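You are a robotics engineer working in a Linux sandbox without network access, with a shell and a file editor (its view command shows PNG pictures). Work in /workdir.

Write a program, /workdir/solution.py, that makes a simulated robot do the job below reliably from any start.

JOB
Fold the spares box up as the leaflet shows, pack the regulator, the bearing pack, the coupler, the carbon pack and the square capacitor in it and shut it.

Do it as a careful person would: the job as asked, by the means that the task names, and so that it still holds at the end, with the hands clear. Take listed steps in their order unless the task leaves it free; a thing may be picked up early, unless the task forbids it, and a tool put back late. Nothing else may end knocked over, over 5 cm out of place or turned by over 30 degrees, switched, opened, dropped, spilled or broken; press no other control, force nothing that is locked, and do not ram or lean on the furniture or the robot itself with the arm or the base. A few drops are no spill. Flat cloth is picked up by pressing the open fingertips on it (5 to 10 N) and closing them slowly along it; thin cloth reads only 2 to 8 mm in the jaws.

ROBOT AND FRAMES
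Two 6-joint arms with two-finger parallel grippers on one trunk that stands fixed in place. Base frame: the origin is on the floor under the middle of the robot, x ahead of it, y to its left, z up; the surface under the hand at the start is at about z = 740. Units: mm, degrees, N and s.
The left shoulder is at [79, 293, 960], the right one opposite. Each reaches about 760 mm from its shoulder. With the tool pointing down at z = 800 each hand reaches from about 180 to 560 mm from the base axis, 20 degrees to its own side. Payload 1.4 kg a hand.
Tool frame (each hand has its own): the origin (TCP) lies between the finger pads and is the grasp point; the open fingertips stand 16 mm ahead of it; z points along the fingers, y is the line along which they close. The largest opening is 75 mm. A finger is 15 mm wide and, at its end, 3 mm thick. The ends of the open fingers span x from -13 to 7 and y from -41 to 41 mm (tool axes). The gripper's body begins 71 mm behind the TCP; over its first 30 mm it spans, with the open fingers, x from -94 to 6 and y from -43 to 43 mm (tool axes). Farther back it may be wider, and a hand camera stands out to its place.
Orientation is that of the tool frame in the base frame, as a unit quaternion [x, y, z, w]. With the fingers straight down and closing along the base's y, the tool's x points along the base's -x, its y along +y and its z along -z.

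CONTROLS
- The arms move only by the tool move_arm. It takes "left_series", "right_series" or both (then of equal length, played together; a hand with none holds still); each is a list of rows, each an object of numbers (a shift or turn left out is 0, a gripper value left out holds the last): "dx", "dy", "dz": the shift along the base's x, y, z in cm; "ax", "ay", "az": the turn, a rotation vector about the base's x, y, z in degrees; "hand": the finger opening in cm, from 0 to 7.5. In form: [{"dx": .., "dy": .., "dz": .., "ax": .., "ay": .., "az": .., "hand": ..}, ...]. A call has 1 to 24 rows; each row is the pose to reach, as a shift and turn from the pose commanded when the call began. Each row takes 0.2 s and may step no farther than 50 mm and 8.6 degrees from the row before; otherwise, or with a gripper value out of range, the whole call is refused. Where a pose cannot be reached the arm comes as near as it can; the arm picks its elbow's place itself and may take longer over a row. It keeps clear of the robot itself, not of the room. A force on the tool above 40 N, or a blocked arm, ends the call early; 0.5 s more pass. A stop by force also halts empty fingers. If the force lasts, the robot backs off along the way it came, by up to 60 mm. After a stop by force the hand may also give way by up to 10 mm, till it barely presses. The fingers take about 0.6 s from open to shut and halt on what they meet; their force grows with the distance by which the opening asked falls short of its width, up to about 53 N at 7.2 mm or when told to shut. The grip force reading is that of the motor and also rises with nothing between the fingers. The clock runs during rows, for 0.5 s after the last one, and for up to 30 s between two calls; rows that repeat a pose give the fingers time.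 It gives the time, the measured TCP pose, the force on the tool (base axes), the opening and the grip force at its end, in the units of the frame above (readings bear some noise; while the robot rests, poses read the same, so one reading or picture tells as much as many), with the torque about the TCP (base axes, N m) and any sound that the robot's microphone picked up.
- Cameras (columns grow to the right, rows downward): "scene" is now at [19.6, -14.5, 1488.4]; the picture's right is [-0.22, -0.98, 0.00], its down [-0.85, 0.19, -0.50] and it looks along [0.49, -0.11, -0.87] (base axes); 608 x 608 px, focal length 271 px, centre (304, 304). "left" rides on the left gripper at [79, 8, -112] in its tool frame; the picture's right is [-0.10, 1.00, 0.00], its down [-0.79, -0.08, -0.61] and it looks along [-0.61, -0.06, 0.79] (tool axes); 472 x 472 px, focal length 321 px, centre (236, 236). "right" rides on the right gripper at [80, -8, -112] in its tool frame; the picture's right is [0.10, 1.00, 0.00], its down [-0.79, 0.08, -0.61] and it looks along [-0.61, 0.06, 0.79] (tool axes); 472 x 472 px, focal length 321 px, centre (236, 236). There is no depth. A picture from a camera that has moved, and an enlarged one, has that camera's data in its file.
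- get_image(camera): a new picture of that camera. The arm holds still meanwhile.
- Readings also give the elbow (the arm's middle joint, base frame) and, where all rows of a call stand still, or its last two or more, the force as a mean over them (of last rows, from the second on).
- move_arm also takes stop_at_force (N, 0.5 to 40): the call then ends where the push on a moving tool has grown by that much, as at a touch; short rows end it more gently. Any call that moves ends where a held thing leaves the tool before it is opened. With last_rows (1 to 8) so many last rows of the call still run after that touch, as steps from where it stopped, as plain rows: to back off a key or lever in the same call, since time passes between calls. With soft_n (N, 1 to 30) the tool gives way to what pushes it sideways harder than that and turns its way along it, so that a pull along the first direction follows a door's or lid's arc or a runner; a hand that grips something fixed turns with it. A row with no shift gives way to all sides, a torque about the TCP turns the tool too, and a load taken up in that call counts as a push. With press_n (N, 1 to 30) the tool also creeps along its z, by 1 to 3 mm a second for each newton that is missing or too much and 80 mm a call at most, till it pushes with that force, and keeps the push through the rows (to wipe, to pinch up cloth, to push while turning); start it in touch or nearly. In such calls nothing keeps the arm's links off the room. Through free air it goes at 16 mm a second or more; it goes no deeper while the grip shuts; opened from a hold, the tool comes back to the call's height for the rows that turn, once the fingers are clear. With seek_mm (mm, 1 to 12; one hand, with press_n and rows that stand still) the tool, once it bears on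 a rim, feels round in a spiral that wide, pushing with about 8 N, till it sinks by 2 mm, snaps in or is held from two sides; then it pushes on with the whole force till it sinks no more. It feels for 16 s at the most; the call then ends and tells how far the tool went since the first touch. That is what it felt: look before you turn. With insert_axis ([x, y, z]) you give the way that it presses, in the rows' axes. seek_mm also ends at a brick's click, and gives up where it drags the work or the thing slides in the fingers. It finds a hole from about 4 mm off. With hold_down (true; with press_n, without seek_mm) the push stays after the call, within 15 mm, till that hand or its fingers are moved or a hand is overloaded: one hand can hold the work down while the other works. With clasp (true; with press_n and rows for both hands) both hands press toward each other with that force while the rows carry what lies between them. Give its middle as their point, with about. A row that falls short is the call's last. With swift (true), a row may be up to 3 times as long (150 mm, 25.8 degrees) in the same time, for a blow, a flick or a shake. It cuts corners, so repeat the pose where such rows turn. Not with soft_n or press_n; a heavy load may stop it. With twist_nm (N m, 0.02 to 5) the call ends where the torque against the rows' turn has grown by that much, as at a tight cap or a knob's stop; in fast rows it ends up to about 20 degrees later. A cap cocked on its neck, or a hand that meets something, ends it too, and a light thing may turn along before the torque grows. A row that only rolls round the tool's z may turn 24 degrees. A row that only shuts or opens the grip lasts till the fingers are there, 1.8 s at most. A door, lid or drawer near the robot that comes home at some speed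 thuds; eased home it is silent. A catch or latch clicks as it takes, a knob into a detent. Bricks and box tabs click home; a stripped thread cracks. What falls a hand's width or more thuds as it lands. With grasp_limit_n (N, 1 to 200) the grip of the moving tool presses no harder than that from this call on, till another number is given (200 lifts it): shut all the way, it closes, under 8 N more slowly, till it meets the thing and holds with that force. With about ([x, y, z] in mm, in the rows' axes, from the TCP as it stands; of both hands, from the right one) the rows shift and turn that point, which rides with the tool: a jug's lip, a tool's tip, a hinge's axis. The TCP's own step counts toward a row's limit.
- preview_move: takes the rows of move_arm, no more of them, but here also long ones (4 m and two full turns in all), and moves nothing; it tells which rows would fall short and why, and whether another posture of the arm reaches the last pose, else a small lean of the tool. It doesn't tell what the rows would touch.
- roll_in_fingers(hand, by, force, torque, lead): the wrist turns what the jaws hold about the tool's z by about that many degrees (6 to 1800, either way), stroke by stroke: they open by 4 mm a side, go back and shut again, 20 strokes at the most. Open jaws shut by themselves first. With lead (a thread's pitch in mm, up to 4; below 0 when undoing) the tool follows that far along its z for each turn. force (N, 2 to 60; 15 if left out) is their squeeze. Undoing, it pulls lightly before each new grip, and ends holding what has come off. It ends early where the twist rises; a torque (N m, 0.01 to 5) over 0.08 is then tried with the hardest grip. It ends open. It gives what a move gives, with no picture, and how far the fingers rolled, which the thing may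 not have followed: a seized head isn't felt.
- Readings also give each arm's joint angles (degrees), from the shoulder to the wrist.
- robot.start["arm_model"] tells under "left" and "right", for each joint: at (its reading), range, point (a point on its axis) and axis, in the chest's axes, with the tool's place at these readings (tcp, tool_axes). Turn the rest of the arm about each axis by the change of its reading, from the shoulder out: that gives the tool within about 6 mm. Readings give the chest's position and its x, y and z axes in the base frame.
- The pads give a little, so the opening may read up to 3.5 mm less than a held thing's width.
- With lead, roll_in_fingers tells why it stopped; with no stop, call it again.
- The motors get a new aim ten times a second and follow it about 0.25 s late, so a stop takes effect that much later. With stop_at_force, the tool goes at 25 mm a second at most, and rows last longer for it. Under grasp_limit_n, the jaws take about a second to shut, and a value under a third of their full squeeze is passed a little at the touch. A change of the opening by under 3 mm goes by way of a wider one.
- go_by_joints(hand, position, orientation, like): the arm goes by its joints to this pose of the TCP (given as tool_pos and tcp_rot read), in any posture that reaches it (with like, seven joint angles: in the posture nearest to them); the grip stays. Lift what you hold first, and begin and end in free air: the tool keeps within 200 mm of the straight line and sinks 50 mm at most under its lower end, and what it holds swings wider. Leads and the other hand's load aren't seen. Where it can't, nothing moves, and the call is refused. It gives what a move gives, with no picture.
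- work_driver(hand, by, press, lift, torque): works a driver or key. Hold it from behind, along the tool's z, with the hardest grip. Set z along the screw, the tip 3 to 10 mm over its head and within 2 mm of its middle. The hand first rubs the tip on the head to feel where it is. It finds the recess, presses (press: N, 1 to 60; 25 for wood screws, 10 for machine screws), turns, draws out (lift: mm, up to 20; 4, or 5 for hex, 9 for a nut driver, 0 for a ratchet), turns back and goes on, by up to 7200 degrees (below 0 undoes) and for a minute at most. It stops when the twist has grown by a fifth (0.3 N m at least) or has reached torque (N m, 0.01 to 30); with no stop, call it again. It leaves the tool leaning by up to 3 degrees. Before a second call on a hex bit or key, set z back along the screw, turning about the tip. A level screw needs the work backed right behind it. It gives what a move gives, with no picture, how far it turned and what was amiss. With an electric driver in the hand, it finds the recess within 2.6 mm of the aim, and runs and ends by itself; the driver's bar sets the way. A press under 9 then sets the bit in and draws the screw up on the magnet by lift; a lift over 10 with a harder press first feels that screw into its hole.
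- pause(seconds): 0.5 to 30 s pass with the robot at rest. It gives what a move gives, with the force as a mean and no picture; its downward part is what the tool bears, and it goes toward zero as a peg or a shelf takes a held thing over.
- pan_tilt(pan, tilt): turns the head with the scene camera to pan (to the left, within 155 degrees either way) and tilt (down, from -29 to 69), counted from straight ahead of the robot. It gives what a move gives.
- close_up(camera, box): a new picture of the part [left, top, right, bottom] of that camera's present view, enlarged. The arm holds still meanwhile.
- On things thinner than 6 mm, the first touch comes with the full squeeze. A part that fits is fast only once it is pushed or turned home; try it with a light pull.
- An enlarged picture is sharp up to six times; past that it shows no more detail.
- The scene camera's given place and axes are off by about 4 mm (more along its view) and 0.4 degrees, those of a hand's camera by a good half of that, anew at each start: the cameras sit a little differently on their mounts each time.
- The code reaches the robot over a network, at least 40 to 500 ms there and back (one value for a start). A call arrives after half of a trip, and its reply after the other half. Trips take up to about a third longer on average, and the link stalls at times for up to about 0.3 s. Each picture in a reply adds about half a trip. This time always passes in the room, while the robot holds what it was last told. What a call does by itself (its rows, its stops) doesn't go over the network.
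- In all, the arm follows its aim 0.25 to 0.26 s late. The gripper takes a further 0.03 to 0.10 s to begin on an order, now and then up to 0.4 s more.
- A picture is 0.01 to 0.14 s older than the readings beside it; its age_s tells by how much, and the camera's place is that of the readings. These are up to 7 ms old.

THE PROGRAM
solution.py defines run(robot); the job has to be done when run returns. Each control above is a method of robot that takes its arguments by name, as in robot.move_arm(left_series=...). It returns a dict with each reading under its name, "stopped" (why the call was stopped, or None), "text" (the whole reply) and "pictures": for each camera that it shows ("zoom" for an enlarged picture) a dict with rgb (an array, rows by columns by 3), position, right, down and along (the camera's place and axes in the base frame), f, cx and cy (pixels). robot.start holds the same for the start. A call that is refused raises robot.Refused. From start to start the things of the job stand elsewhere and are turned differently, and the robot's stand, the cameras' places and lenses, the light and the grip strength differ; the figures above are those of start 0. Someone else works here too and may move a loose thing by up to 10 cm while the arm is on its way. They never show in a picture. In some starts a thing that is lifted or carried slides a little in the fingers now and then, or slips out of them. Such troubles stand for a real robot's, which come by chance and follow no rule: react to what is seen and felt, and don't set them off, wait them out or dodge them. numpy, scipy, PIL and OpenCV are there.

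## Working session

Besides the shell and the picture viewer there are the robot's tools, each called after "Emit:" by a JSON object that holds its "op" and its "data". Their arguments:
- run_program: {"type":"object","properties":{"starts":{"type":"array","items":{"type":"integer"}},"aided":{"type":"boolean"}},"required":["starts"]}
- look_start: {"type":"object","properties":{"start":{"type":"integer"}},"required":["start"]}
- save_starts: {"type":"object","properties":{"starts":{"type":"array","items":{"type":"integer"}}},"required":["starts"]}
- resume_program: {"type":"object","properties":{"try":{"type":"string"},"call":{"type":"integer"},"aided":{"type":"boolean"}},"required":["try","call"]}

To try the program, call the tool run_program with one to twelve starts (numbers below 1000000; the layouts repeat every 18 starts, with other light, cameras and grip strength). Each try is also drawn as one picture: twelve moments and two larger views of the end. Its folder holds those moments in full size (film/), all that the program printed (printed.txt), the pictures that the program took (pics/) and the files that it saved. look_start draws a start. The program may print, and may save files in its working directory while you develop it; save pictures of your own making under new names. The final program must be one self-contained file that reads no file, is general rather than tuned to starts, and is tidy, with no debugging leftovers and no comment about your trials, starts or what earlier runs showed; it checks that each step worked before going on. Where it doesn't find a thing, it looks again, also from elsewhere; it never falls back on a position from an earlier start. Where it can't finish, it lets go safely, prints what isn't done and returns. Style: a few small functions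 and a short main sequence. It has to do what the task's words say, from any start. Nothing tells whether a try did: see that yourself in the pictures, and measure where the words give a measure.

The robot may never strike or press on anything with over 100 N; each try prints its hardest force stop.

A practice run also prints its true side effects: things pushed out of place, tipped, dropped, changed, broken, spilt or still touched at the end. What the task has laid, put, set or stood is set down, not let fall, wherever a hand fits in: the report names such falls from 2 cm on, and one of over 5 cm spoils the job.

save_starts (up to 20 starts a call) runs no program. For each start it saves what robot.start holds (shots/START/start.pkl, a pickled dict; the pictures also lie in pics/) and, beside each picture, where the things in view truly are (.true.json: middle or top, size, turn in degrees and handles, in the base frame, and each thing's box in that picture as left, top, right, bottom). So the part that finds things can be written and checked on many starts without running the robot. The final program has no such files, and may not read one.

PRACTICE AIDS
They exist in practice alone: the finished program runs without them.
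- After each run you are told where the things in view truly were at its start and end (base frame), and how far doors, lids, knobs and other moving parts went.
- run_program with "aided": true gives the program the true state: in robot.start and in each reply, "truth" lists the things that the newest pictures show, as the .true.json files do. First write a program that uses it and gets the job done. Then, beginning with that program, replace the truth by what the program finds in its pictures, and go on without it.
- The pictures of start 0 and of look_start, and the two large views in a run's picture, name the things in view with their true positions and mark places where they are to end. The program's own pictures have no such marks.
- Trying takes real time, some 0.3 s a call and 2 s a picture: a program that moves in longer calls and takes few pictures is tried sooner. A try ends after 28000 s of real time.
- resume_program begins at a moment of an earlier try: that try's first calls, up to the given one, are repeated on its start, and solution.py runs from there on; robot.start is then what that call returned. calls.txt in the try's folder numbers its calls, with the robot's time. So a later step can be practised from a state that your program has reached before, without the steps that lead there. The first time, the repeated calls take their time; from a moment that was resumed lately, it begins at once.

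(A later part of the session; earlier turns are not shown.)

```bash
cd /workdir; cat src/survey.py src/fold.py src/push.py
```

```text
def grid(low, high, cell, height=TABLE):
    x, y = np.mgrid[low[0]:high[0]:cell, low[1]:high[1]:cell]
    return np.dstack([x, y, np.full(x.shape, height)])


def seen_on(view, state, points):
    """The logarithms of the colours that a picture shows at a grid of points, and where it shows any."""
    pixels = view.project(state, points)
    return np.log(sample(view.smooth, pixels, 0) + 8), sample(view.covered, pixels, 1) == 0


def opened(mask, size):
    return cv2.morphologyEx(mask.astype(np.uint8), cv2.MORPH_OPEN, np.ones((size, size))) > 0


def largest(mask):
    labels = cv2.connectedComponents(mask.astype(np.uint8))[1]
    return mask & (labels == np.bincount(labels[mask], minlength=1).argmax())


def inwards(mask):
    return cv2.distanceTransform(mask.astype(np.uint8), cv2.DIST_L2, 5)


CELL = 4
MAP = grid((-200, -1000), (1200, 1000), CELL)


def cells_of(points):
    cell = np.clip(np.round((points - MAP[0, 0])[..., :2] / CELL), 0, np.subtract(MAP.shape[:2], 1)).astype(int)
    return cell[..., 0], cell[..., 1]


class Room:
    """The table as the head sees it: its near edge, its walls, the card, and whatever else stands on it."""

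    def __init__(self, view, state):
        colour, self.known = seen_on(view, state, MAP)
        red, green, blue = cv2.GaussianBlur(colour, (0, 0), 1).transpose(2, 0, 1)
        near = self.known & (MAP[..., 0] > 200) & (np.hypot(MAP[..., 0], MAP[..., 1]) < 800)
        bare = near & (red - green < np.quantile((red - green)[near], 0.2))
        redder, browner = (shade - np.median(shade[bare]) for shade in (red - green, red - blue))
        seeds = 1 * opened(abs(redder) < 0.045, 3) + 2 * opened(abs(redder) > 0.08, 2)
        regions = cv2.watershed(np.exp(colour).clip(0, 255).astype(np.uint8), np.where(self.known, seeds, 2).astype(np.int32))
        self.bare = opened(regions == 1, 3)
        self.square_up(MAP[opened(self.bare, 7) & (MAP[..., 0] > PLATE[1][0])])
        self.card = largest(opened(self.known & (browner > 0.3) & (self.inside_edge(MAP) > 8) & (self.off_walls(MAP) > 8), 3))
        self.open = (cv2.GaussianBlur((self.bare | self.card) * 1.0, (0, 0), 35 / CELL) > 0.3) & (self.inside_edge(MAP) > 0)
        self.parts, self.clear = {}, np.full(self.bare.shape, 999.0)

    def square_up(self, cells):
        """Find the rectangle whose sides the bare table follows farthest."""
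        ways = rot(Z, np.arange(0, 360, 0.5)) @ X
        ahead = cells[::2] @ ways.T
        ends = np.sort(ahead, axis=0)[-8]
        length = (ahead > ends - 12).sum(0) * 2 * CELL**2 / 12
        sides = np.arange(0, 720, 180) + length.reshape(4, -1).sum(0).argmax()
        front = sides[ends[sides].argmin()]
        self.edge = ways[front], ends[front]
        self.walls = [(ways[i], ends[i]) for i in sides if i != front and length[i] > 300]

    def chart(self, covered):
        """Note how far each cell is from the things that must be left alone."""
        taken = opened(self.known & ~self.bare & ~covered & (self.inside_edge(MAP) > 12) & (self.off_walls(MAP) > 12), 5)
        self.clear = CELL * (inwards(~taken) - inwards(taken))

    def inside_edge(self, points):
        return self.edge[1] - points @ self.edge[0]

    def off_walls(self, points):
        return np.min([end - points @ way for way, end in self.walls + [(Z, 3000)]], axis=0)

    def distance(self, points):
        """The distance to the walls and to other things, taken to rise at 60 degrees from where they are seen to begin."""
        return np.minimum(self.off_walls(points), 0.87 * self.clear[cells_of(points)] + 0.5 * (points[..., 2] - TABLE))

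    def things(self):
        parts = list(self.parts.values())
        return (np.array([part.centre for part in parts]),
                np.array([np.hypot(*part.size[:2]) / 2 - 4 for part in parts])) if parts else None


def find_blank(room):
    """The place and turn at which the flat blank covers the most card and the least bare table."""
    found, worth = [], (room.card * 1.0 - room.bare).astype(np.float32)
    for yaw in np.arange(-180, 180, 2) + heading(room.edge[0]) % 360:
        shape = panel_at(grid((-340, -340), (341, 341), CELL) @ rot(Z, yaw)) >= 0
        cover = cv2.filter2D(worth, -1, shape.astype(np.float32), borderType=cv2.BORDER_CONSTANT)
        found.append((cover.max(), *MAP.reshape(-1, 3)[cover.argmax(), :2], yaw))
    return max(found)[1:]


# The parts in their order: length, width and height of the body, colour, and place in the box.
Kind = namedtuple("Kind", "size colour berth")
KINDS = {"regulator": Kind((44, 44, 21), "white", (-44, 41)), "bearing pack": Kind((40, 40, 18), "blue", (-46, -31)),
         "coupler": Kind((40, 40, 17), "black", (2, 5)), "carbon pack": Kind((50, 28, 20), "green", (45, -33)),
         "square capacitor": Kind((38, 20, 28), "black", (48, 43))}
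Part = namedtuple("Part", "centre yaw size score", defaults=(1,))


def corners_of(name, part):
    ring = polar(0.5, np.arange(0, 360, 15)) if name == "coupler" else span(-0.5, 0.5, -0.5, 0.5)
    return part.centre + np.array([(x, y, z) for x, y in ring for z in (-0.5, 0.5)]) * part.size @ rot(Z, part.yaw).T


def likeness(colour, cell, tint):
    """How much each cell of a map looks like a part of this colour, from 0 to 1."""
    red, green, blue = colour.transpose(2, 0, 1)
    ground = cv2.medianBlur((colour * 45).astype(np.uint8), int(60 / cell) * 2 + 1) / 45
    lighter, grey = green - ground[..., 1], np.interp(np.ptp(colour, axis=2), (0.3, 0.42), (1, 0))
    plain = {"white": np.interp(lighter, (0.05, 0.2), (0, 1)) * grey, "black": np.interp(lighter, (-0.45, -0.2), (1, 0)) * grey}
    if tint in plain:
        return plain[tint]
    greener = green - red - np.maximum(ground[..., 1] - ground[..., 0], 0.05)
    hue = np.minimum(blue - green - 0.12, 2 * greener) if tint == "blue" else np.minimum(greener, green - blue + 0.15)
    hue = np.interp(hue, (0.08, 0.2), (0, 1))
    return np.maximum(hue, sum(plain.values()) * (inwards(~opened(hue > 0.5, int(6 / cell))) < 15 / cell))


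def edge_ways(image, strong):
    """For each cell, how sharp an edge runs there, split by the way that it faces."""
    dx, dy = np.gradient(np.atleast_3d(image), axis=(0, 1))
    ways = np.dstack([(dx * dx - dy * dy).sum(2), 2 * (dx * dy).sum(2)])
    return ways / (np.linalg.norm(ways, axis=2, keepdims=True) + strong**2)


def stencil(name, part, eye, cell, half):
    """What a part looks like in a level map through its middle: its outline's edges, and its colour inside but not around."""
    sight = corners_of(name, part) - eye
    spots = (eye + sight * (part.centre[2] - eye[2]) / sight[:, 2:] - part.centre)[:, 1::-1] / cell + half
    shape = np.zeros((2 * half + 1,) * 2, np.uint8)
    cv2.fillConvexPoly(shape, cv2.convexHull((spots * 16).astype(np.int32)), 1, shift=4)
    edges, around = edge_ways(cv2.GaussianBlur(shape * 1.0, (0, 0), 1), 1), (shape == 0) & (inwards(shape == 0) < 7 / cell)
    return np.dstack([edges / np.linalg.norm(edges, axis=2).sum(), shape / shape.sum() - around / around.sum()])


def sightings(rig, view, name, about, radius, cell=1.0):
    """The places near a point of the table where a part may lie, the best fit first."""
    size, half, slack = KINDS[name].size, int(52 / cell), int(14 / cell)
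    points = grid(about - radius - 70, about + radius + 70, cell, TABLE + size[2] / 2)
    colour, known = seen_on(view, rig.state, points)
    marks = np.dstack([edge_ways(colour, 0.06), likeness(colour, cell, KINDS[name].colour)]) * known[..., None]
    blobs = cv2.GaussianBlur(marks[..., 2], (0, 0), 11 / cell) - cv2.GaussianBlur(marks[..., 2], (0, 0), 24 / cell)
    blobs *= (np.linalg.norm((points - about)[..., :2], axis=2) < radius) & rig.room.open[cells_of(points)]
    for part in (part for key, part in rig.room.parts.items() if key != name):
        blobs *= np.linalg.norm(points - part.centre, axis=2) > 22
    peaks = np.argwhere((blobs == cv2.dilate(blobs, np.ones((slack, slack)))) & (blobs > 0.1))
    found, eye = [], view.pose(rig.state)[0]
    for i, j in peaks:
        near, fits = marks[i - half - slack:i + half + slack + 1, j - half - slack:j + half + slack + 1].astype(np.float32), []
        for yaw in [0] if name == "coupler" else range(0, 90 if size[0] == size[1] else 180, int(4 * cell)):
            shape = stencil(name, Part(points[i, j], yaw, size), eye, cell, half).astype(np.float32)
            _, score, _, (dj, di) = cv2.minMaxLoc(cv2.matchTemplate(near, shape, cv2.TM_CCORR))
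            fits.append(Part(points[i + di - slack, j + dj - slack], yaw, size, score / 2))
        found.append(best(fits))
    return sorted(found, key=lambda part: -part.score)


def lookout(side, spot):
    """A high pose from which a hand's camera sees a spot on the table."""
    way = (spot - BASE[side]) * (1, 1, 0)
    short = np.linalg.norm(way) - np.clip(np.linalg.norm(way) - 130, 290, 470)
    axes = leaning(side, spot, np.degrees(np.arctan2(short + 80, 330)) - 20) @ rot(Z, heading(way)) @ DOWN
    return Step(spot - short * unit(way) + 200 * Z, axes, 75)


def lookouts(rig):
    """Pictures of the table in reach: from the head, then from each hand and the head as the arms swing about."""
    reach = MAP[rig.room.bare & (np.min([np.linalg.norm(MAP - BASE[side], axis=2) for side in HANDS], axis=0) < 800)
                & (MAP[..., 0] > PLATE[1][0])]
    yield scene_view(rig, reach)
    for side, pan in product(HANDS, (-25, 25)):
        pose = lookout(side, BASE[side] + rot(Z, pan) @ X * 500)
        if ease(rig, side, [pose], card_spots(rig.state)) > 0:
            travel(rig, side, pose)
            views = hand_view(rig, side), scene_view(rig, reach)
            park(rig, side)
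            yield from views


def locate(rig, name):
    """Find a part anywhere on the table."""
    for view in lookouts(rig):
        found = [part for rough in sightings(rig, view, name, np.array([450, 0, TABLE]), 680, 2.5)[:3] if rough.score > 0.25
                 for part in sightings(rig, scene_view(rig, rough.centre[None]) if view.camera == "scene" else view, name, rough.centre, 25)]
        [note(rig, f"{name[:3]} {part.score:.2f}", part=(name, part)) for part in sorted(found, key=lambda p: -p.score)[:1]]
        if found and best(found).score > 0.45:
            rig.room.parts[name] = best(found)
            return
    raise Trouble(f"the {name} is not to be seen")


def survey(rig):
    """Draw the arms back and find the table, the blank and the parts."""
    for side, pan in zip(HANDS, (-5, -45)):
        rig.move(side, [parked(side, pan)], 40)
    for _ in range(2):
        rig.overview = View(rig, "scene", rig.robot.get_image(camera="scene")["pictures"]["scene"])
        rig.room = Room(rig.overview, rig.state)
        park(rig, *HANDS)
    rig.state[PLACE] = find_blank(rig.room)
    for name in reversed(KINDS):
        locate(rig, name)
    covered = CELL * inwards(panel_at((MAP - (*rig.state[:2], 0)) @ rot(Z, rig.state[2])) < 0) < 14
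    rig.room.chart(covered | (cdist(MAP.reshape(-1, 3), rig.room.things()[0]).min(1) < 48).reshape(covered.shape))
    if estimate(rig, [box_view(rig)]) < 0.35:
        raise Trouble("the blank is not to be seen")


def calibrate(rig):
    """Let each hand look at the blank from afar and from close by, to learn how far it is from where it reads."""
    for side in HANDS:
        views = [View(rig, side, rig.robot.get_image(camera=side)["pictures"][side])]
        travel(rig, side, lookout(side, panel_frames(rig.state)["floor"][1]))
        rig.arms[side].camera_shift = camera_shift(views + [hand_view(rig, side), View(rig, side, rig.robot.start["pictures"][side])])
        estimate(rig, [hand_view(rig, side)])
        for rolls in ((-60, -30), (30, 60)):
            plan = plans(rig, rig.state, hold_path, dict(HOLDS, y=(-110, -50), roll=rolls), sides=[side])[0]
            travel(rig, side, raised(plan.path(rig.state)[0][0], 50)._replace(width=75))
            estimate(rig, [hand_view(rig, side)])
        park(rig, side)
        note(rig, f"{rig.state[ERROR[side]]} {rig.state[MOUNT[side]]} {rig.arms[side].camera_shift}")


def stance(state, name, along, flip, skew):
    """For a hand at a panel's crease, its jaws closing across it, a maker of steps.

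    A step puts a fingertip (1 the outer, -1 the inner, 0 between them) so far out from the crease and so far up.
    """
    parent, out, crease, outline = PANELS[name]
    R, t = panel_frames(state)[parent]
    axis = np.cross(out, Z)
    origin = t + (middle_of(name) + np.multiply.outer(along, axis) + np.multiply.outer(np.abs(skew), Z / 10)) @ R.T
    upright = rot(Z, flip) @ rot(out, skew) @ np.c_[-axis, out, -Z]
    plane = R @ np.c_[out, Z]

    def step(place, lean, width, finger=0, force=(0, 0), gap=None):
        place = place - polar(finger * (width if gap is None else gap) / 2, -lean)
        return Step(origin + place @ plane.T, R @ rot(axis, -lean) @ upright, width, plane @ force)
    return step


def depth_of(name):
    _, out, crease, outline = PANELS[name]
    return max(np.array(outline) @ out[:2]) - crease


def middle_of(name):
    """The point of a crease that lies across from the middle of the flap's far edge."""
    _, out, _, outline = PANELS[name]
    corners = np.c_[outline, np.zeros(len(outline))]
    return corners[corners @ out > max(corners @ out) - 1].mean(0) - out * depth_of(name)


def squeeze_shapes(depth, pin, bite, angles, most_lean):
    """Fold angle, lean and opening at which jaws pinned beside the crease hold the flap, as far as they can."""
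    for angle in angles:
        face = polar(CARD / 2, angle - 90) + (pin, -CARD / 2)
        edge, tip = polar(depth, angle) + face, polar(depth - bite, angle) + face
        lean = heading(edge) - np.degrees(np.arcsin(min(1, bite / np.hypot(*edge))))
        lean = heading(tip) if angle - heading(tip) > 90 else lean
        if lean > most_lean or edge @ polar(1, lean) < 5:
            return
        yield angle, -lean, max(edge @ polar(1, lean), tip @ polar(1, lean))


STANCES = dict(along=(-50, -25, 0, 25, 50), flip=(0, 180), skew=(0, 6, -6, 13, -13, 20, -20))
PRESS = (0, -25)


def let_go(at, foot, lean):
    return [at(foot, 0.85 * lean, 75, -1, (0, -8)), at((foot[0], 6), 0.7 * lean, 75, -1), at((foot[0], 70), -4, 75, -1)]


def shifted(steps, shift):
    return [step._replace(tip=step.tip + shift) for step in steps]


def touch_down(rig, side, land):
    """Land, once more where the jaws have missed their aim, and tell how far beside it they stand."""
    lead = np.zeros(3)
    for first in (1, -2, -2, -2):
        rig.move(side, shifted(land[first:], lead), 7)
        miss = (rig.tool(side).tip - land[-1].tip) * (1, 1, 0)
        lead -= 0.8 * miss
        if abs(miss @ land[-1].axes[:, 1]) < 1.8:
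            break
    return miss


def peel_path(state, side, name, width=66, level=2, **how):
    """Clamp a flat flap between one fingertip at its edge and one that pins the card, and tip it up."""
    at, depth = stance(state, name, **how), depth_of(name)
    foot = depth + 3 - width, CARD / 2
    return ([at((depth + 5, up), 6, 75, 1) for up in (55, 9, -CARD / 2)],
            [at(foot, level - tilt, width - 7 - tilt / 4, -1, PRESS, width) for tilt in (4, 9, 15, 22, 29, 36, 42)],
            let_go(at, foot, -40))


def family(name):
    """A flap, the panel that bears it, and the panels that it bears."""
    return [each for each in NAMES if name in (each, PANELS[each][0])] + [PANELS[name][0]]


def peel_planner(rig, name):
    return single(rig, partial(peel_path, name=name), STANCES, family(name))


def roll_flap(rig, side, steps, name):
    """Roll the jaws over the pinning fingertip. It presses as hard as the arm may, and they grip as hard as it holds."""
    arm, more = rig.arms[side], 1
    for step in steps:
        force, tilt = more * step.force, abs(step.axes[2, 1])
        press = -force[2] * joint_load(side, inverse(side, step.tip, step.axes)[0], force)[1]
        hard = step.force[2] < -20
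        rig.move(side, [step._replace(force=force)], 6, grip=press * np.interp(tilt, (0.05, 0.25), (0.65, 0.46)) if hard else 18, rest=1)
        more = np.clip(more + hard * (29 - 8 * tilt - np.linalg.norm(arm.force)) / 60, 0.6, 1.25)
        note(rig, f"{arm.opening:.0f}/{now(rig, name)}")


def peel(rig, name):
    """Rock the jaws level until both fingertips bear, close them on the flap's edge, and tip it up."""
    plan, = arrange(rig, peel_planner(rig, name))
    side, arm, depth, lean, moments = plan.side, rig.arms[plan.side], depth_of(name), 6, []
    shift = touch_down(rig, side, approach(rig, plan)[0])
    at = stance(rig.state, name, *(plan.path.keywords[key] for key in STANCES))
    edge = partial(at, (depth + 5, -CARD / 2), finger=1, force=PRESS)
    while arm.grip < 11 and arm.opening > depth + 10 and lean > -5:
        shifted_over = max(moments) - moments[-1] if moments else 0
        closer = arm.width - 3.2 * (shifted_over > 0.3 or arm.width < 75)
        rig.move(side, shifted([edge(lean, arm.width), edge(lean, closer)], shift), 8, rest=1)
        moments.append(arm.moment @ rot(Z, rig.state[2]) @ np.cross(PANELS[name][1], Z))
        lean -= np.interp(max(moments) - moments[-1], (0.3, 1.2), (0.7, 0.2))
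    _, roll, leave = plan.path(rig.state, width=arm.opening, level=lean + 1.5)
    roll_flap(rig, side, shifted(roll, shift), name)
    rig.move(side, shifted(leave, shift), 20)


def roll_over(at, foot, depth, pin, bite, angles):
    shapes = list(squeeze_shapes(depth, pin, bite, np.linspace(*angles, 100), 40))
    shapes = [shapes[i] for i in np.linspace(0, len(shapes) - 1, 9).astype(int)]
    return shapes[0], [at(foot, lean, width - np.interp(angle, (60, 135), (14, 5)), -1, PRESS if angles[0] < 36 else (0, -18), width)
                       for angle, lean, width in shapes], let_go(at, foot, shapes[-1][1])


def flap(state, name):
    """A flap's depth and angle. The wall top folds as one with the inner wall, and the lid is shut where it lies level."""
    more = {"wall top": state[ANGLE["inner wall"]], "lid": state[ANGLE["back wall"]] - 90}.get(name, 0)
    return 53.4 if name == "wall top" else depth_of(name), state[ANGLE[name]] + more


def squeeze_path(state, side, name, peak, **how):
    """Pin the card beside the crease with one fingertip and roll the flap over toward it with the other."""
    depth, angle = flap(state, name)
    at, edge = stance(lying(state), name, **how), polar(depth, angle)
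    pin = min(75 - 6 - edge[0], depth + 8, 34 if name == "wall top" else 99)
    foot, lean = (-pin, CARD / 2), np.interp(angle, (28, 40), (-0.5, -4))
    bite = min(edge[1] + lean - 3, depth - 0.6 * pin)
    (_, start, gap), roll, leave = roll_over(at, foot, depth, pin, bite, (angle, peak))
    start = min(lean, start + 2)
    land = [at((-pin, up), lean, 75, -1) for up in (max(55, height_of(state, name) + 20), 12, CARD / 2)]
    press = 0, np.interp(angle, (25, 35), (-23, -16))
    catch = [at(foot, lean, 75, -1, (0, -10)), at(foot, start, 75, -1, press), at(foot, start, roll[0].width, -1, press, gap)]
    return land, catch + roll, leave + [raised(leave[-1], 70 * ("lid" in name))]


def lying(state):
    """The box with the panels that are loose at its ends pressed onto the table."""
    return with_angles(state, dict.fromkeys(["back wall", "lid"] + ["front wall"] * int(state[ANGLE["inner wall"]] < 80), 0))


def height_of(state, name):
    return on_panels(state, RIM_PANEL, RIM_POINT)[RIM_PANEL == NAMES.index(name), 2].max() - TABLE


def squeeze(rig, name, peak):
    choices = STANCES if name in SIDES else dict(STANCES, along=(-12, 12))
    plan, = arrange(rig, single(rig, partial(squeeze_path, name=name, peak=peak), choices, NAMES if "lid" in name else family(name)))
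    land, roll, leave = approach(rig, plan)
    shift = touch_down(rig, plan.side, land)
    roll_flap(rig, plan.side, shifted(roll, shift), name)
    rig.robot.pause(seconds=8)
    rig.move(plan.side, shifted(leave, shift), 20)


def grab_path(state, side, name, **how):
    """One finger goes under a flap that stands clear of the table and lifts it to the other; then both turn it up."""
    at, angles = stance(state, name, **how), np.linspace(0, 45, 5)
    land = [at((out, up), 45, width, -1) for out, up, width in ((10, 100, 75), (3, 42, 75), (-3, 20, 56))]
    lift = [at(polar(depth_of(name), angle) - polar(34, 45), 45, gap - 5, 1, gap=gap)
            for angle, gap in zip(angles, 34 * np.tan(np.radians(45 - angles)) + CARD)]
    bend = [at(polar(7, angle), 90 - angle, 0) for angle in (60, 75, 90)]
    return land, lift + bend, [bend[0], at((4, 12), 30, 40), at((40, 100), 30, 40)]


GRABS = dict(along=(-15, 15), flip=(0, 180), skew=(0, 15, -15, 30, -30, 45, -45))


def grab_planner(rig, name):
    return with_hold(rig, partial(grab_path, name=name), GRABS, ["lid", name], dict(HOLDS, y=(-25, 15)))


def grab(rig, name):
    work, hold = arrange(rig, grab_planner(rig, name))
    with held_down(rig, hold):
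        land, bend, leave = approach(rig, work)
        rig.move(work.side, land, 10)
        for step in bend:
            rig.move(work.side, [step], 8, grip=30, rest=1)
            tell(rig, "grab", work.side)
        rig.move(work.side, leave, 15)
    return {name: 42}


DOWN = np.diag([-1.0, 1, -1])
SHUT_FINGERS = np.array([(x, y * (2.5 + up / 7), -up) for up in np.arange(0, 50, 4.0)
                         for x in (6, -6 - 0.9 * up) for y in (1, -1)])


def leaning(side, point, lean, sway=0):
    """The turn that makes hanging fingers at a point lean away from the shoulder and sway across that."""
    way = heading(point - BASE[side])
    return rot(Z, way) @ rot(Y, -lean) @ rot(X, sway) @ rot(Z, -way)


def with_angles(state, angles):
    state = state.copy()
    state[[ANGLE[name] for name in angles]] = list(angles.values())
    return state


def hold_path(state, side, x, y, roll, lean, sway):
    """Shut fingers come down on the floor of the box."""
    R, t = panel_frames(state)["floor"]
    spot = t + np.stack([x, y, x * 0 + CARD / 2], -1) @ R.T
    hold = Step(spot, leaning(side, spot, lean, sway) @ rot(Z, heading(spot - BASE[side]) + roll) @ DOWN, 0, -18 * Z)
    return [raised(hold, 75), raised(hold, 10), hold],


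HOLDS = dict(x=(-50, 0, 50), y=(-110, -50, 0, 55, 150), roll=(-80, 0, 80), lean=(0, 15, 30, 42), sway=(-20, 0, 20))


def with_hold(rig, maker, choices, touches, holds, stages=3):
    """A planner for work of one hand whose first stages leave the other room to hold the box down."""
    def planner(state):
        teams = []
        for work in plans(rig, state, maker, choices, touches)[:6]:
            if work.score < -5 or teams and worst(teams[-1]) > min(8, work.score):
                break
            beside = swept(work.side, sum(work.path(state)[:stages], []), 25)
            teams.append((work, plans(rig, state, hold_path, holds, (), [other(work.side)], beside)[0]))
        return max(teams, key=worst, default=(work, work))
    return planner


@contextmanager
def held_down(rig, hold):
    above, near, down = hold.path(rig.state)[0]
    travel(rig, hold.side, above)
    rig.move(hold.side, [near, down._replace(force=-3 * Z)], 12)
    rig.move(hold.side, [down._replace(tip=rig.tool(hold.side).tip)], 12)
    yield
    rig.move(hold.side, [raised(down, 0), above], 15)


def ear_path(state, side, name, peak, first, last, lean, sway):
    """Shut fingers come down behind an ear and push it round its crease, low down and tips first."""
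    _, out, crease, outline = PANELS[name]
    path = []
    for angle in np.linspace(state[ANGLE[name]] - 22, peak, 9):
        R, t = panel_frames(with_angles(state, {name: angle}))[name]
        spot, push = t + R @ (out * (crease + 42) + (103 * np.sign(outline[0][0]), 0, -CARD / 2)), R[:, 2]
        axes = leaning(side, spot, lean, sway) @ rot(Z, heading(-push) + first + (last - first) * max(0, angle) / peak) @ DOWN
        ahead = np.degrees(np.arcsin(axes[..., :2, 2] @ push[:2]))
        axes = rot(unit(np.cross(push, Z)), np.maximum(0, np.interp(angle, (35, 90), (14, -25)) - ahead)) @ axes
        corners = SHUT_FINGERS @ np.swapaxes(axes, -1, -2)
        leading = np.where(corners[..., 2] < 34, corners @ R @ (Z - 0.5 * out), -99).argmax(-1)
        lead = np.einsum("...ij,...j->...i", axes, SHUT_FINGERS[leading])
        lead = lead + np.multiply.outer(np.maximum(0, (corners[..., :12, :] @ R @ out).min(-1) - lead @ R @ out), R @ out)
        force = push * np.interp(angle - state[ANGLE[name]], (0, 15), (0, 1.2))
        path.append(Step((spot - lead) * (1, 1, 0) + (TABLE + 13) * Z, axes, 0, force))
    overhang = panel_frames(state)[name][0][:, 0] * np.sign(outline[0][0]) * (42, 42, 0)
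    (start,), (off,) = shifted(path[:1], overhang), shifted(path[-1:], (18 * R @ out - 12 * push) * (1, 1, 0))
    return [raised(start, 60)], [start] + path, [raised(off, 0), raised(off, 60)]


EAR_PUSHES = dict(first=(-80, -30, 0, 30, 80), last=(-140, -110, -55, 0, 55, 110, 140), lean=(-28, -14, 0, 12, 24), sway=(-22, 0, 22))


def ear_planner(rig, name):
    return with_hold(rig, partial(ear_path, name=name, peak=155), EAR_PUSHES, [name], HOLDS)


def push_ear(rig, name):
    work, hold = arrange(rig, ear_planner(rig, name))
    with held_down(rig, hold):
        _, push, leave = approach(rig, work)
        rig.move(work.side, push, 10, rest=12)
        tell(rig, "ear", work.side)
        rig.move(work.side, leave, 20)
    return {name: 87, PANELS[name][0]: 78}
```

```bash
cd /workdir; cat src/swing.py src/lid.py
```

```text
def pinch_path(state, side, name, moves, along, flip, skew):
    """Pinch a standing wall between its ears, carry it through some moves (each a turn and a shift), and let go at the last."""
    wide, slopes = np.cos(np.radians(flip)), 35 * np.tan(np.radians([np.maximum(0, -skew), 43 + skew]))
    at = stance(state, name, wide * np.clip(wide * along, slopes[0] - 56, 56 - slopes[1]), flip, skew)
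    out = polar(40, state[ANGLE[name]])[0]
    down = [at((out, 80), 0, 45), at((out, 15), 0, 45), at((out / 2, 13), 0, 22), at((0, 13), 0, 0)]

    def carried(step, R, t):
        return step._replace(tip=step.tip @ R.T + t, axes=R @ step.axes)
    up = [at((0, 13), 0, 0), at((2, 15), 0, 40), at((2, 80), 0, 40)]
    return down, [carried(down[-1], *move) for move in moves], [carried(step, *moves[-1]) for step in up]


def tipping(state, name, angle):
    """The move of the tray that folds a crease to this angle while its flap stays on the table."""
    (R, t), (S, s) = (panel_frames(with_angles(state, {name: a}))[name] for a in (0, angle))
    return R @ S.T, t - R @ S.T @ s


PINCHES = dict(along=(-55, -25, 0, 25, 55), flip=(0, 180), skew=(0, 10, 18, -10, -20, -30))


def sliding(state, place):
    """The moves that take the box step by step to another place."""
    R, t = panel_frames(state)["floor"]
    frames = [panel_frames(between)["floor"] for between in np.linspace(state, placed(state, place), 7)]
    return [(S @ R.T, s - S @ R.T @ t + up * Z) for (S, s), up in zip(frames + frames[-1:], [6] * 7 + [0])]


def upright_sides(state):
    return [wall for wall in SIDES if state[ANGLE[wall]] > 55]


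def pinches(rig, state, moves):
    return [plan for wall in upright_sides(state)
            for plan in plans(rig, state, partial(pinch_path, name=wall, moves=moves), PINCHES, TRAY)]


def slide(rig, stop):
    plan = best(pinches(rig, rig.state, sliding(rig.state, stop)))
    down, along, up = approach(rig, plan)
    rig.move(plan.side, down, 12, grip=30, rest=2)
    rig.move(plan.side, along, 12, grip=30, rest=2)
    rig.state[PLACE] = stop
    rig.move(plan.side, up, 12, grip=30)
    review(rig)


PLACES = np.array(list(product(range(265, 561, 20), range(-320, 321, 20), range(-25, 246, 10))), float)


def placed(state, place):
    return np.r_[place, state[3:]]


def apart(places, place):
    return np.linalg.norm((places - place) * (1, 1, 2), axis=-1)


def box_room(rig, places):
    """The least room that the box would have at some places, to the things about it and before it would tip off the table."""
    middle = places * (1, 1, 0)
    flat, risen = (on_panels(placed(state, 0 * Z), RIM_PANEL[::5], RIM_POINT[::5]) for state in (lying(rig.state), rig.state))
    spots = np.c_[flat[:, :2], risen[:, 2]] @ rot(Z, -places[..., 2]) + middle[..., None, :]
    gaps = [np.linalg.norm((spots - part.centre)[..., :2], axis=-1) - np.hypot(*part.size[:2]) / 2 - 10
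            for name, part in rig.room.parts.items() if name not in rig.packed]
    gaps = np.min([rig.room.distance(spots * (1, 1, 0) + TABLE * Z) - 15, to_robot(spots) - 20, *gaps], axis=(0, -1))
    return np.min([gaps, rig.room.inside_edge(spots.mean(-2)) - 70, rig.room.inside_edge(middle) - 55], axis=0)


def route(rig, start, end, stops, legs=3):
    """The stops on a way for the box from one place to another, each made with one pinch. Empty if there is none."""
    state, least = placed(rig.state, start), min(0, box_room(rig, start)) - 3
    stops = np.r_[[end], stops[np.argsort(apart(stops, start) ** 2 * (legs - 1) + apart(stops, end) ** 2)[:400 * (legs > 1)]]]
    clear = np.min([box_room(rig, np.linspace(place, stops, 7)) for place in (start, end)], axis=(0, 1)) > least
    for stop in stops[clear][:13:4]:
        if best(pinches(rig, state, sliding(state, stop))).score > 0:
            rest = route(rig, stop, end, stops, legs - 1) if apart(stop, end) else []
            if rest or not apart(stop, end):
                return [stop] + rest
    return []


def better_place(rig, planner, score):
    """The route to the place for the box that best combines more ease for some work with a short way there."""
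    here, places, tried = rig.state[PLACE], PLACES[box_room(rig, PLACES) > 0], set()
    hopes = np.minimum(10, max(score, -50) + apart(places, here))
    while upright_sides(rig.state) and np.any(better := hopes > max(score + 3, -4)):
        i = np.argmax(hopes - apart(places, here) / 50 + 99 * better)
        if i not in tried:
            tried.add(i)
            hopes = np.minimum(hopes, max(worst(planner(placed(rig.state, places[i]))), -50) + apart(places, places[i]))
        elif way := route(rig, here, places[i], places):
            return way
        else:
            hopes[apart(places, places[i]) < 30] = -99
    return []


def arrange(rig, planner):
    """Slide the box to where some work is easy, unless it is easy enough here, and give the plans for that work."""
    team = planner(rig.state)
    for enough in (3, -1, -1, -1):
        if worst(team) >= enough:
            break
        way = better_place(rig, planner, worst(team))
        for stop in way:
            slide(rig, stop)
        if not way and worst(team) < -3:
            with ignoring(rig, *KINDS):
                way = better_place(rig, planner, worst(team))
            clear_table(rig, way)
        team = planner(rig.state)
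    show(*team)
    if worst(team) < -8:
        raise Trouble("there is no room for the hands")
    return team


def bow_planner(rig, name, peak):
    """A planner for taking the tray by a side and tipping it onto a flat flap."""
    def planner(state):
        moves = [tipping(state, name, peak * share) for share in np.sin(np.linspace(0, np.pi, 9))]
        swung = on_panels(state, SPOT_PANEL, SPOTS)[SPOTS @ PANELS[name][1] < -150] @ moves[4][0].T + moves[4][1]
        card = swung, -15 if name == "front wall" else -50
        R, t = panel_frames(state)["floor"]
        room = min(swing_room(with_angles(state, {name: 25}), moves), rig.room.inside_edge(t + R @ PANELS[name][1] * 170))
        return [best(plan._replace(score=min(plan.score, ease(rig, plan.side, plan.path(state)[1][4:5], card), room))
                     for plan in pinches(rig, state, moves))]
    return planner


def swing_room(state, moves):
    spots = on_panels(state, SPOT_PANEL, SPOTS)
    stops = np.array([spots @ R.T + t for R, t in moves])
    return to_robot(np.linspace(stops[:-1], stops[1:], 8)).min() - 20


def bow(rig, name, peak):
    plan, = arrange(rig, bow_planner(rig, name, peak))
    down, tip, up = approach(rig, plan)
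    rig.move(plan.side, down, 12, rest=3)
    rig.move(plan.side, [step._replace(force=-4 * Z) for step in tip[:5]], 10, rest=25)
    tell(rig, "tipped", plan.side)
    rig.move(plan.side, tip[5:] + up, 14)
    look_over(rig, name)


def look_over(rig, name):
    """Take a hand to where its camera sees a flap well."""
    R, t = panel_frames(rig.state)[name]
    spot = R @ middle_of(name) + t
    side = max(HANDS, key=lambda side: min(0, ease(rig, side, [lookout(side, spot)])) + np.linalg.norm(spot - BASE[side]) / 100)
    park(rig, other(side))
    travel(rig, side, lookout(side, spot))


def raise_path(state, side, **how):
    """A leaning finger goes under the front wall and raises it."""
    at, start = partial(stance(state, "front wall", **how), finger=1), state[ANGLE["front wall"]]
    top = state[ANGLE["wall top"]] + state[ANGLE["inner wall"]]
    rise = []
    for angle in np.linspace(start, 84, 6):
        corner = polar(50, angle)
        up = max(5, corner[1] * 0.66)
        ends = [corner * min(1, up / corner[1]), corner, corner + polar(54, angle + top)]
        rise.append((max(x - (z - up) * np.tan(np.radians(LEAN)) for x, z in ends) + 2, up))
    clear = max(50, (polar(50, start) + polar(54, start + top))[0]) + 12
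    return ([at((clear + 10, 80), LEAN, 75)], [at(place, LEAN, 75) for place in [(clear, 8)] + rise],
            [at(place, LEAN, 75) for place in ((45, 35), (85, 60), (90, 100))])


def snap_path(state, side, **how):
    """One finger goes under the straight front panels, the other pins the front wall, and they turn up what lies beyond."""
    at, clear = stance(state, "front wall", **how), polar(104, state[ANGLE["front wall"]])[0] + 12

    def bent(slope, lean, gap, press):
        return at(polar(31, slope + 3), lean, gap - 4, -1, polar(press, 0.7 * slope - 90), gap)
    return ([at((clear + 10, 80), LEAN, 75, 1)],
            [at((clear, 7), LEAN, 75, 1), at((70, 7), LEAN, 75, 1), at((50, 9), 46, 60, 1), at((37, 11), 38, 45, 1)],
            [bent(40, 38, 17, 0), bent(34, 32, 20, 4), bent(28, 25, 23, 7), bent(21, 19, 26, 9)],
            [bent(12, 12, 28, 11), bent(0, 0, 30, 15), bent(0, -13, 28, 17), bent(0, -24, 26, 17), bent(0, -34, 22, 17)],
            let_go(at, (31, CARD / 2), -34))


def roll_path(state, side, **how):
    """One finger raises the front wall, the other turns the inner wall down behind it, and the jaws press it home."""
    at, (above, rise, _) = partial(stance(state, "front wall", **how), finger=1), raise_path(state, side, **how)
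    rise += [at((4, 34), LEAN, 48), at((4, 34), 34, 48), at((4, 33), 22, 46)]
    over = [at((3, 28), 15, 44), at((3, 22), 11, 42), at((3, 16), 7, 34), at((2, 14), 2, 27)]
    home = [at((x, 16), lean, width, force=(0, -5), gap=max(width, 10))
            for x, lean, width in ((8, -10, 29), (8, -10, 22), (8, -10, 16), (8, -10, 10), (8, -10, 0), (2, 0, 0), (1, 4, 0))]
    return above, rise, over, home, [at((5, 16), -4, 0, force=(0, -5), gap=10)], [at((12, 14), 0, 36), at((12, 110), 0, 36)]


LEAN = 48
ROLLS = dict(along=(-10, 10), flip=(0, 180), skew=(0, 12, -12, 24, -24))
FLOOR_HOLDS = dict(HOLDS, y=(-10, 15))


def snap(rig, name):
    work, hold = arrange(rig, with_hold(rig, snap_path, dict(ROLLS, skew=(0, 6, -7, -14, -22)), NAMES, FLOOR_HOLDS))
    with held_down(rig, hold):
        _, under, bend, over, leave = approach(rig, work)
        rig.guide(work.side, under, most=8, lift=5)
        roll_flap(rig, work.side, bend, name)
    park(rig, hold.side)
    roll_flap(rig, work.side, over, name)
    rig.robot.pause(seconds=8)
    rig.move(work.side, leave, 20)
    return {"front wall": 10, name: 60}


def raise_wall(rig, name):
    work, hold = arrange(rig, with_hold(rig, raise_path, ROLLS, NAMES, FLOOR_HOLDS))
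    with held_down(rig, hold):
        _, rise, leave = approach(rig, work)
        rig.guide(work.side, rise, most=14, lift=7)
        rig.move(work.side, leave, 15)


def roll_wall(rig, name):
    work, hold = arrange(rig, with_hold(rig, roll_path, ROLLS, NAMES, FLOOR_HOLDS, stages=2))
    with held_down(rig, hold):
        _, rise, over, home, settle, leave = approach(rig, work)
        force = rig.guide(work.side, rise, most=14, lift=7)
    park(rig, hold.side)
    rig.guide(work.side, [step._replace(force=force) for step in over], most=16, lift=2)
    for step in home:
        rig.move(work.side, [step], 8, grip=30, rest=2)
        tell(rig, "home", work.side)
    rig.move(work.side, settle, 8, grip=8, rest=5)
    tell(rig, "soft", work.side)
    rig.move(work.side, leave, 15)
    return FRONT


def clamp_path(state, side, **how):
    """Take the tray by its double front wall, lean out of the lid's way with loose jaws, and leave."""
    at = stance(state, "front wall", **how)
    return ([at((-3, 90), 0, 40), at((-3, 31), 0, 40), at((-3, 31), 0, 0)],
            [at((2, 32), 0, 28, 1), at((3, 38), 16, 40, 1), at((4, 40), 32, 45, 1)],
            [at((10, 52), 32, 45, 1), at((70, 75), 25, 45, 1), at((85, 155), 0, 45, 1)])


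def on_lid(wall, lid, far):
    return polar(48, wall) + polar(far, wall + lid)


def lid_path(state, side, **how):
    """Shut fingers come from behind the lid's edge, raise the back wall by it, and bring the lid over."""
    at, walls = stance(state, "back wall", **how), np.linspace(state[ANGLE["back wall"]], 90, 6)

    def behind(wall, lid, gap=3):
        lean, short = np.interp(wall, (35, 75), (42, 26)), np.interp(lid, (10, 43), (32, 78))
        face = max(wall + lid, 98 - lean)
        tip = on_lid(wall, lid, 153) - polar(short, face) + polar(gap, face - 90)
        return at(tip + polar(max(0, 6 - tip[1]) * 1.2, 90 - lean), lean, 0, force=polar(1.7, face + 90))
    start = behind(walls[0], -2, 14)
    return ([drawn_back(start, 110), drawn_back(start, 0)],
            [behind(*angles) for angles in [*zip(walls, np.linspace(0, 10, 6)), (90, 20)]],
            [behind(90, 32), behind(90, 43)], [behind(90, 51), behind(90, 58)])


def backing_path(state, side, lean, whole=False, **how):
    """Shut fingers stand on the table behind the box; the whole path also leads there from the lid, and away."""
    at = stance(state, "back wall", **how)
    come = [at((-30, 115), 26, 0), at((30, 85), lean, 0), at((26, 10), lean, 0)]
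    stand = [at((10, 6), lean, 0), at((10, -1), lean, 0, force=(0, -17))]
    return (come, stand, [at((18, 6), lean, 0), at((30, 90), lean, 0)]) if whole else (stand,)


def tuck_path(state, side, **how):
    """One open finger keeps the lid down, the other presses the lid flap in, and together they take it into the box."""
    at = partial(stance(state, "front wall", **how), finger=-1)
    spot = lambda lid, far: polar(far, 90 - lid) + (-163, 50)
    return ([at((-66, 155), 0, 75), at(spot(65, 107), -2, 75, force=(0, -1))],
            [at(spot(66, 96), -3, 70, force=(-1.5, -1)), at(spot(66, 86), -3, 62, force=(-3.5, -1))],
            [at(spot(73, 86), 2, 62, force=(-3.5, -1)), at(spot(80, 86), 7, 62, force=(-3.5, -2))],
            [at(spot(81, 86), 7, 75, force=(0, -2)), at(spot(86, 86), 0, 75, force=(0, -6)), at(spot(92, 86), -5, 75, force=(0, -10))],
            [at(spot(88, 86), -5, 75), at((-82, 130), 0, 75)])


LID_PUSHES = dict(along=(-40, 0, 40), flip=(0, 180), skew=(0, 15, -15, 30, -30))
CLAMPS = dict(along=(-60, 0, 60), flip=(0, 180), skew=(0, 15, -15, 30, -30, 40, -40))


def shut_planner(rig):
    """A planner for the four parts that the two hands play in shutting the lid."""
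    def planner(state):
        lift = plans(rig, state, lid_path, LID_PUSHES, NAMES)[0]
        lift = lift._replace(score=min(lift.score, rig.room.inside_edge(panel_frames(state)["floor"][1]) - 105))
        if lift.score < -5:
            return [lift]
        front = [other(lift.side)]
        clamp = plans(rig, state, clamp_path, CLAMPS, NAMES, front, swept(lift.side, lift.path(state)[1], 5))[0]
        tuck = plans(rig, state, tuck_path, LID_PUSHES, NAMES, front)[0]
        beside = swept(tuck.side, sum(tuck.path(state)[:4], []), 15)
        return lift, clamp, tuck, plans(rig, state, backing_path, dict(LID_PUSHES, lean=(8, 16, 24)), NAMES, [lift.side], beside)[0]
    return planner


def shut(rig, name):
    lift, clamp, tuck, backing = arrange(rig, shut_planner(rig))
    front, rear = clamp.side, lift.side
    take, lean_out, leave = approach(rig, clamp)
    rig.move(front, take, 12, grip=25, rest=6)
    reach, up, over, down = approach(rig, lift)
    for side, stage, pace in ((rear, reach, 15), (rear, up, 10), (front, lean_out, 8), (rear, over, 8),
                              (front, leave[:2], 12), (rear, down, 8), (front, leave[2:], 20)):
        rig.move(side, stage, pace)
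        tell(rig, "lid", side)
    ajar = with_angles(rig.state, {"back wall": 90, "lid": 55, **dict.fromkeys(EARS, 90)})
    estimate(rig, [hand_view(rig, front), box_view(rig)], [unsettled(rig, ajar, "lid", 10)])
    above, on_top = tuck.path(rig.state)[0]
    rig.move(front, [above], 15)
    estimate(rig, [hand_view(rig, front)])
    (_, on_top), *press, off = tuck.path(rig.state)
    rig.move(front, [on_top], 8)
    come, stand, go = backing.path(rig.state, whole=True)
    rig.move(rear, come + stand, 12)
    for step in sum(press, []):
        rig.move(front, [step], 6, rest=1)
        tell(rig, "tuck", front)
    rig.robot.pause(seconds=10)
    rig.move(rear, go, 12)
    rig.move(front, off, 12)
    return {"lid": 89, "lid flap": 90}
```

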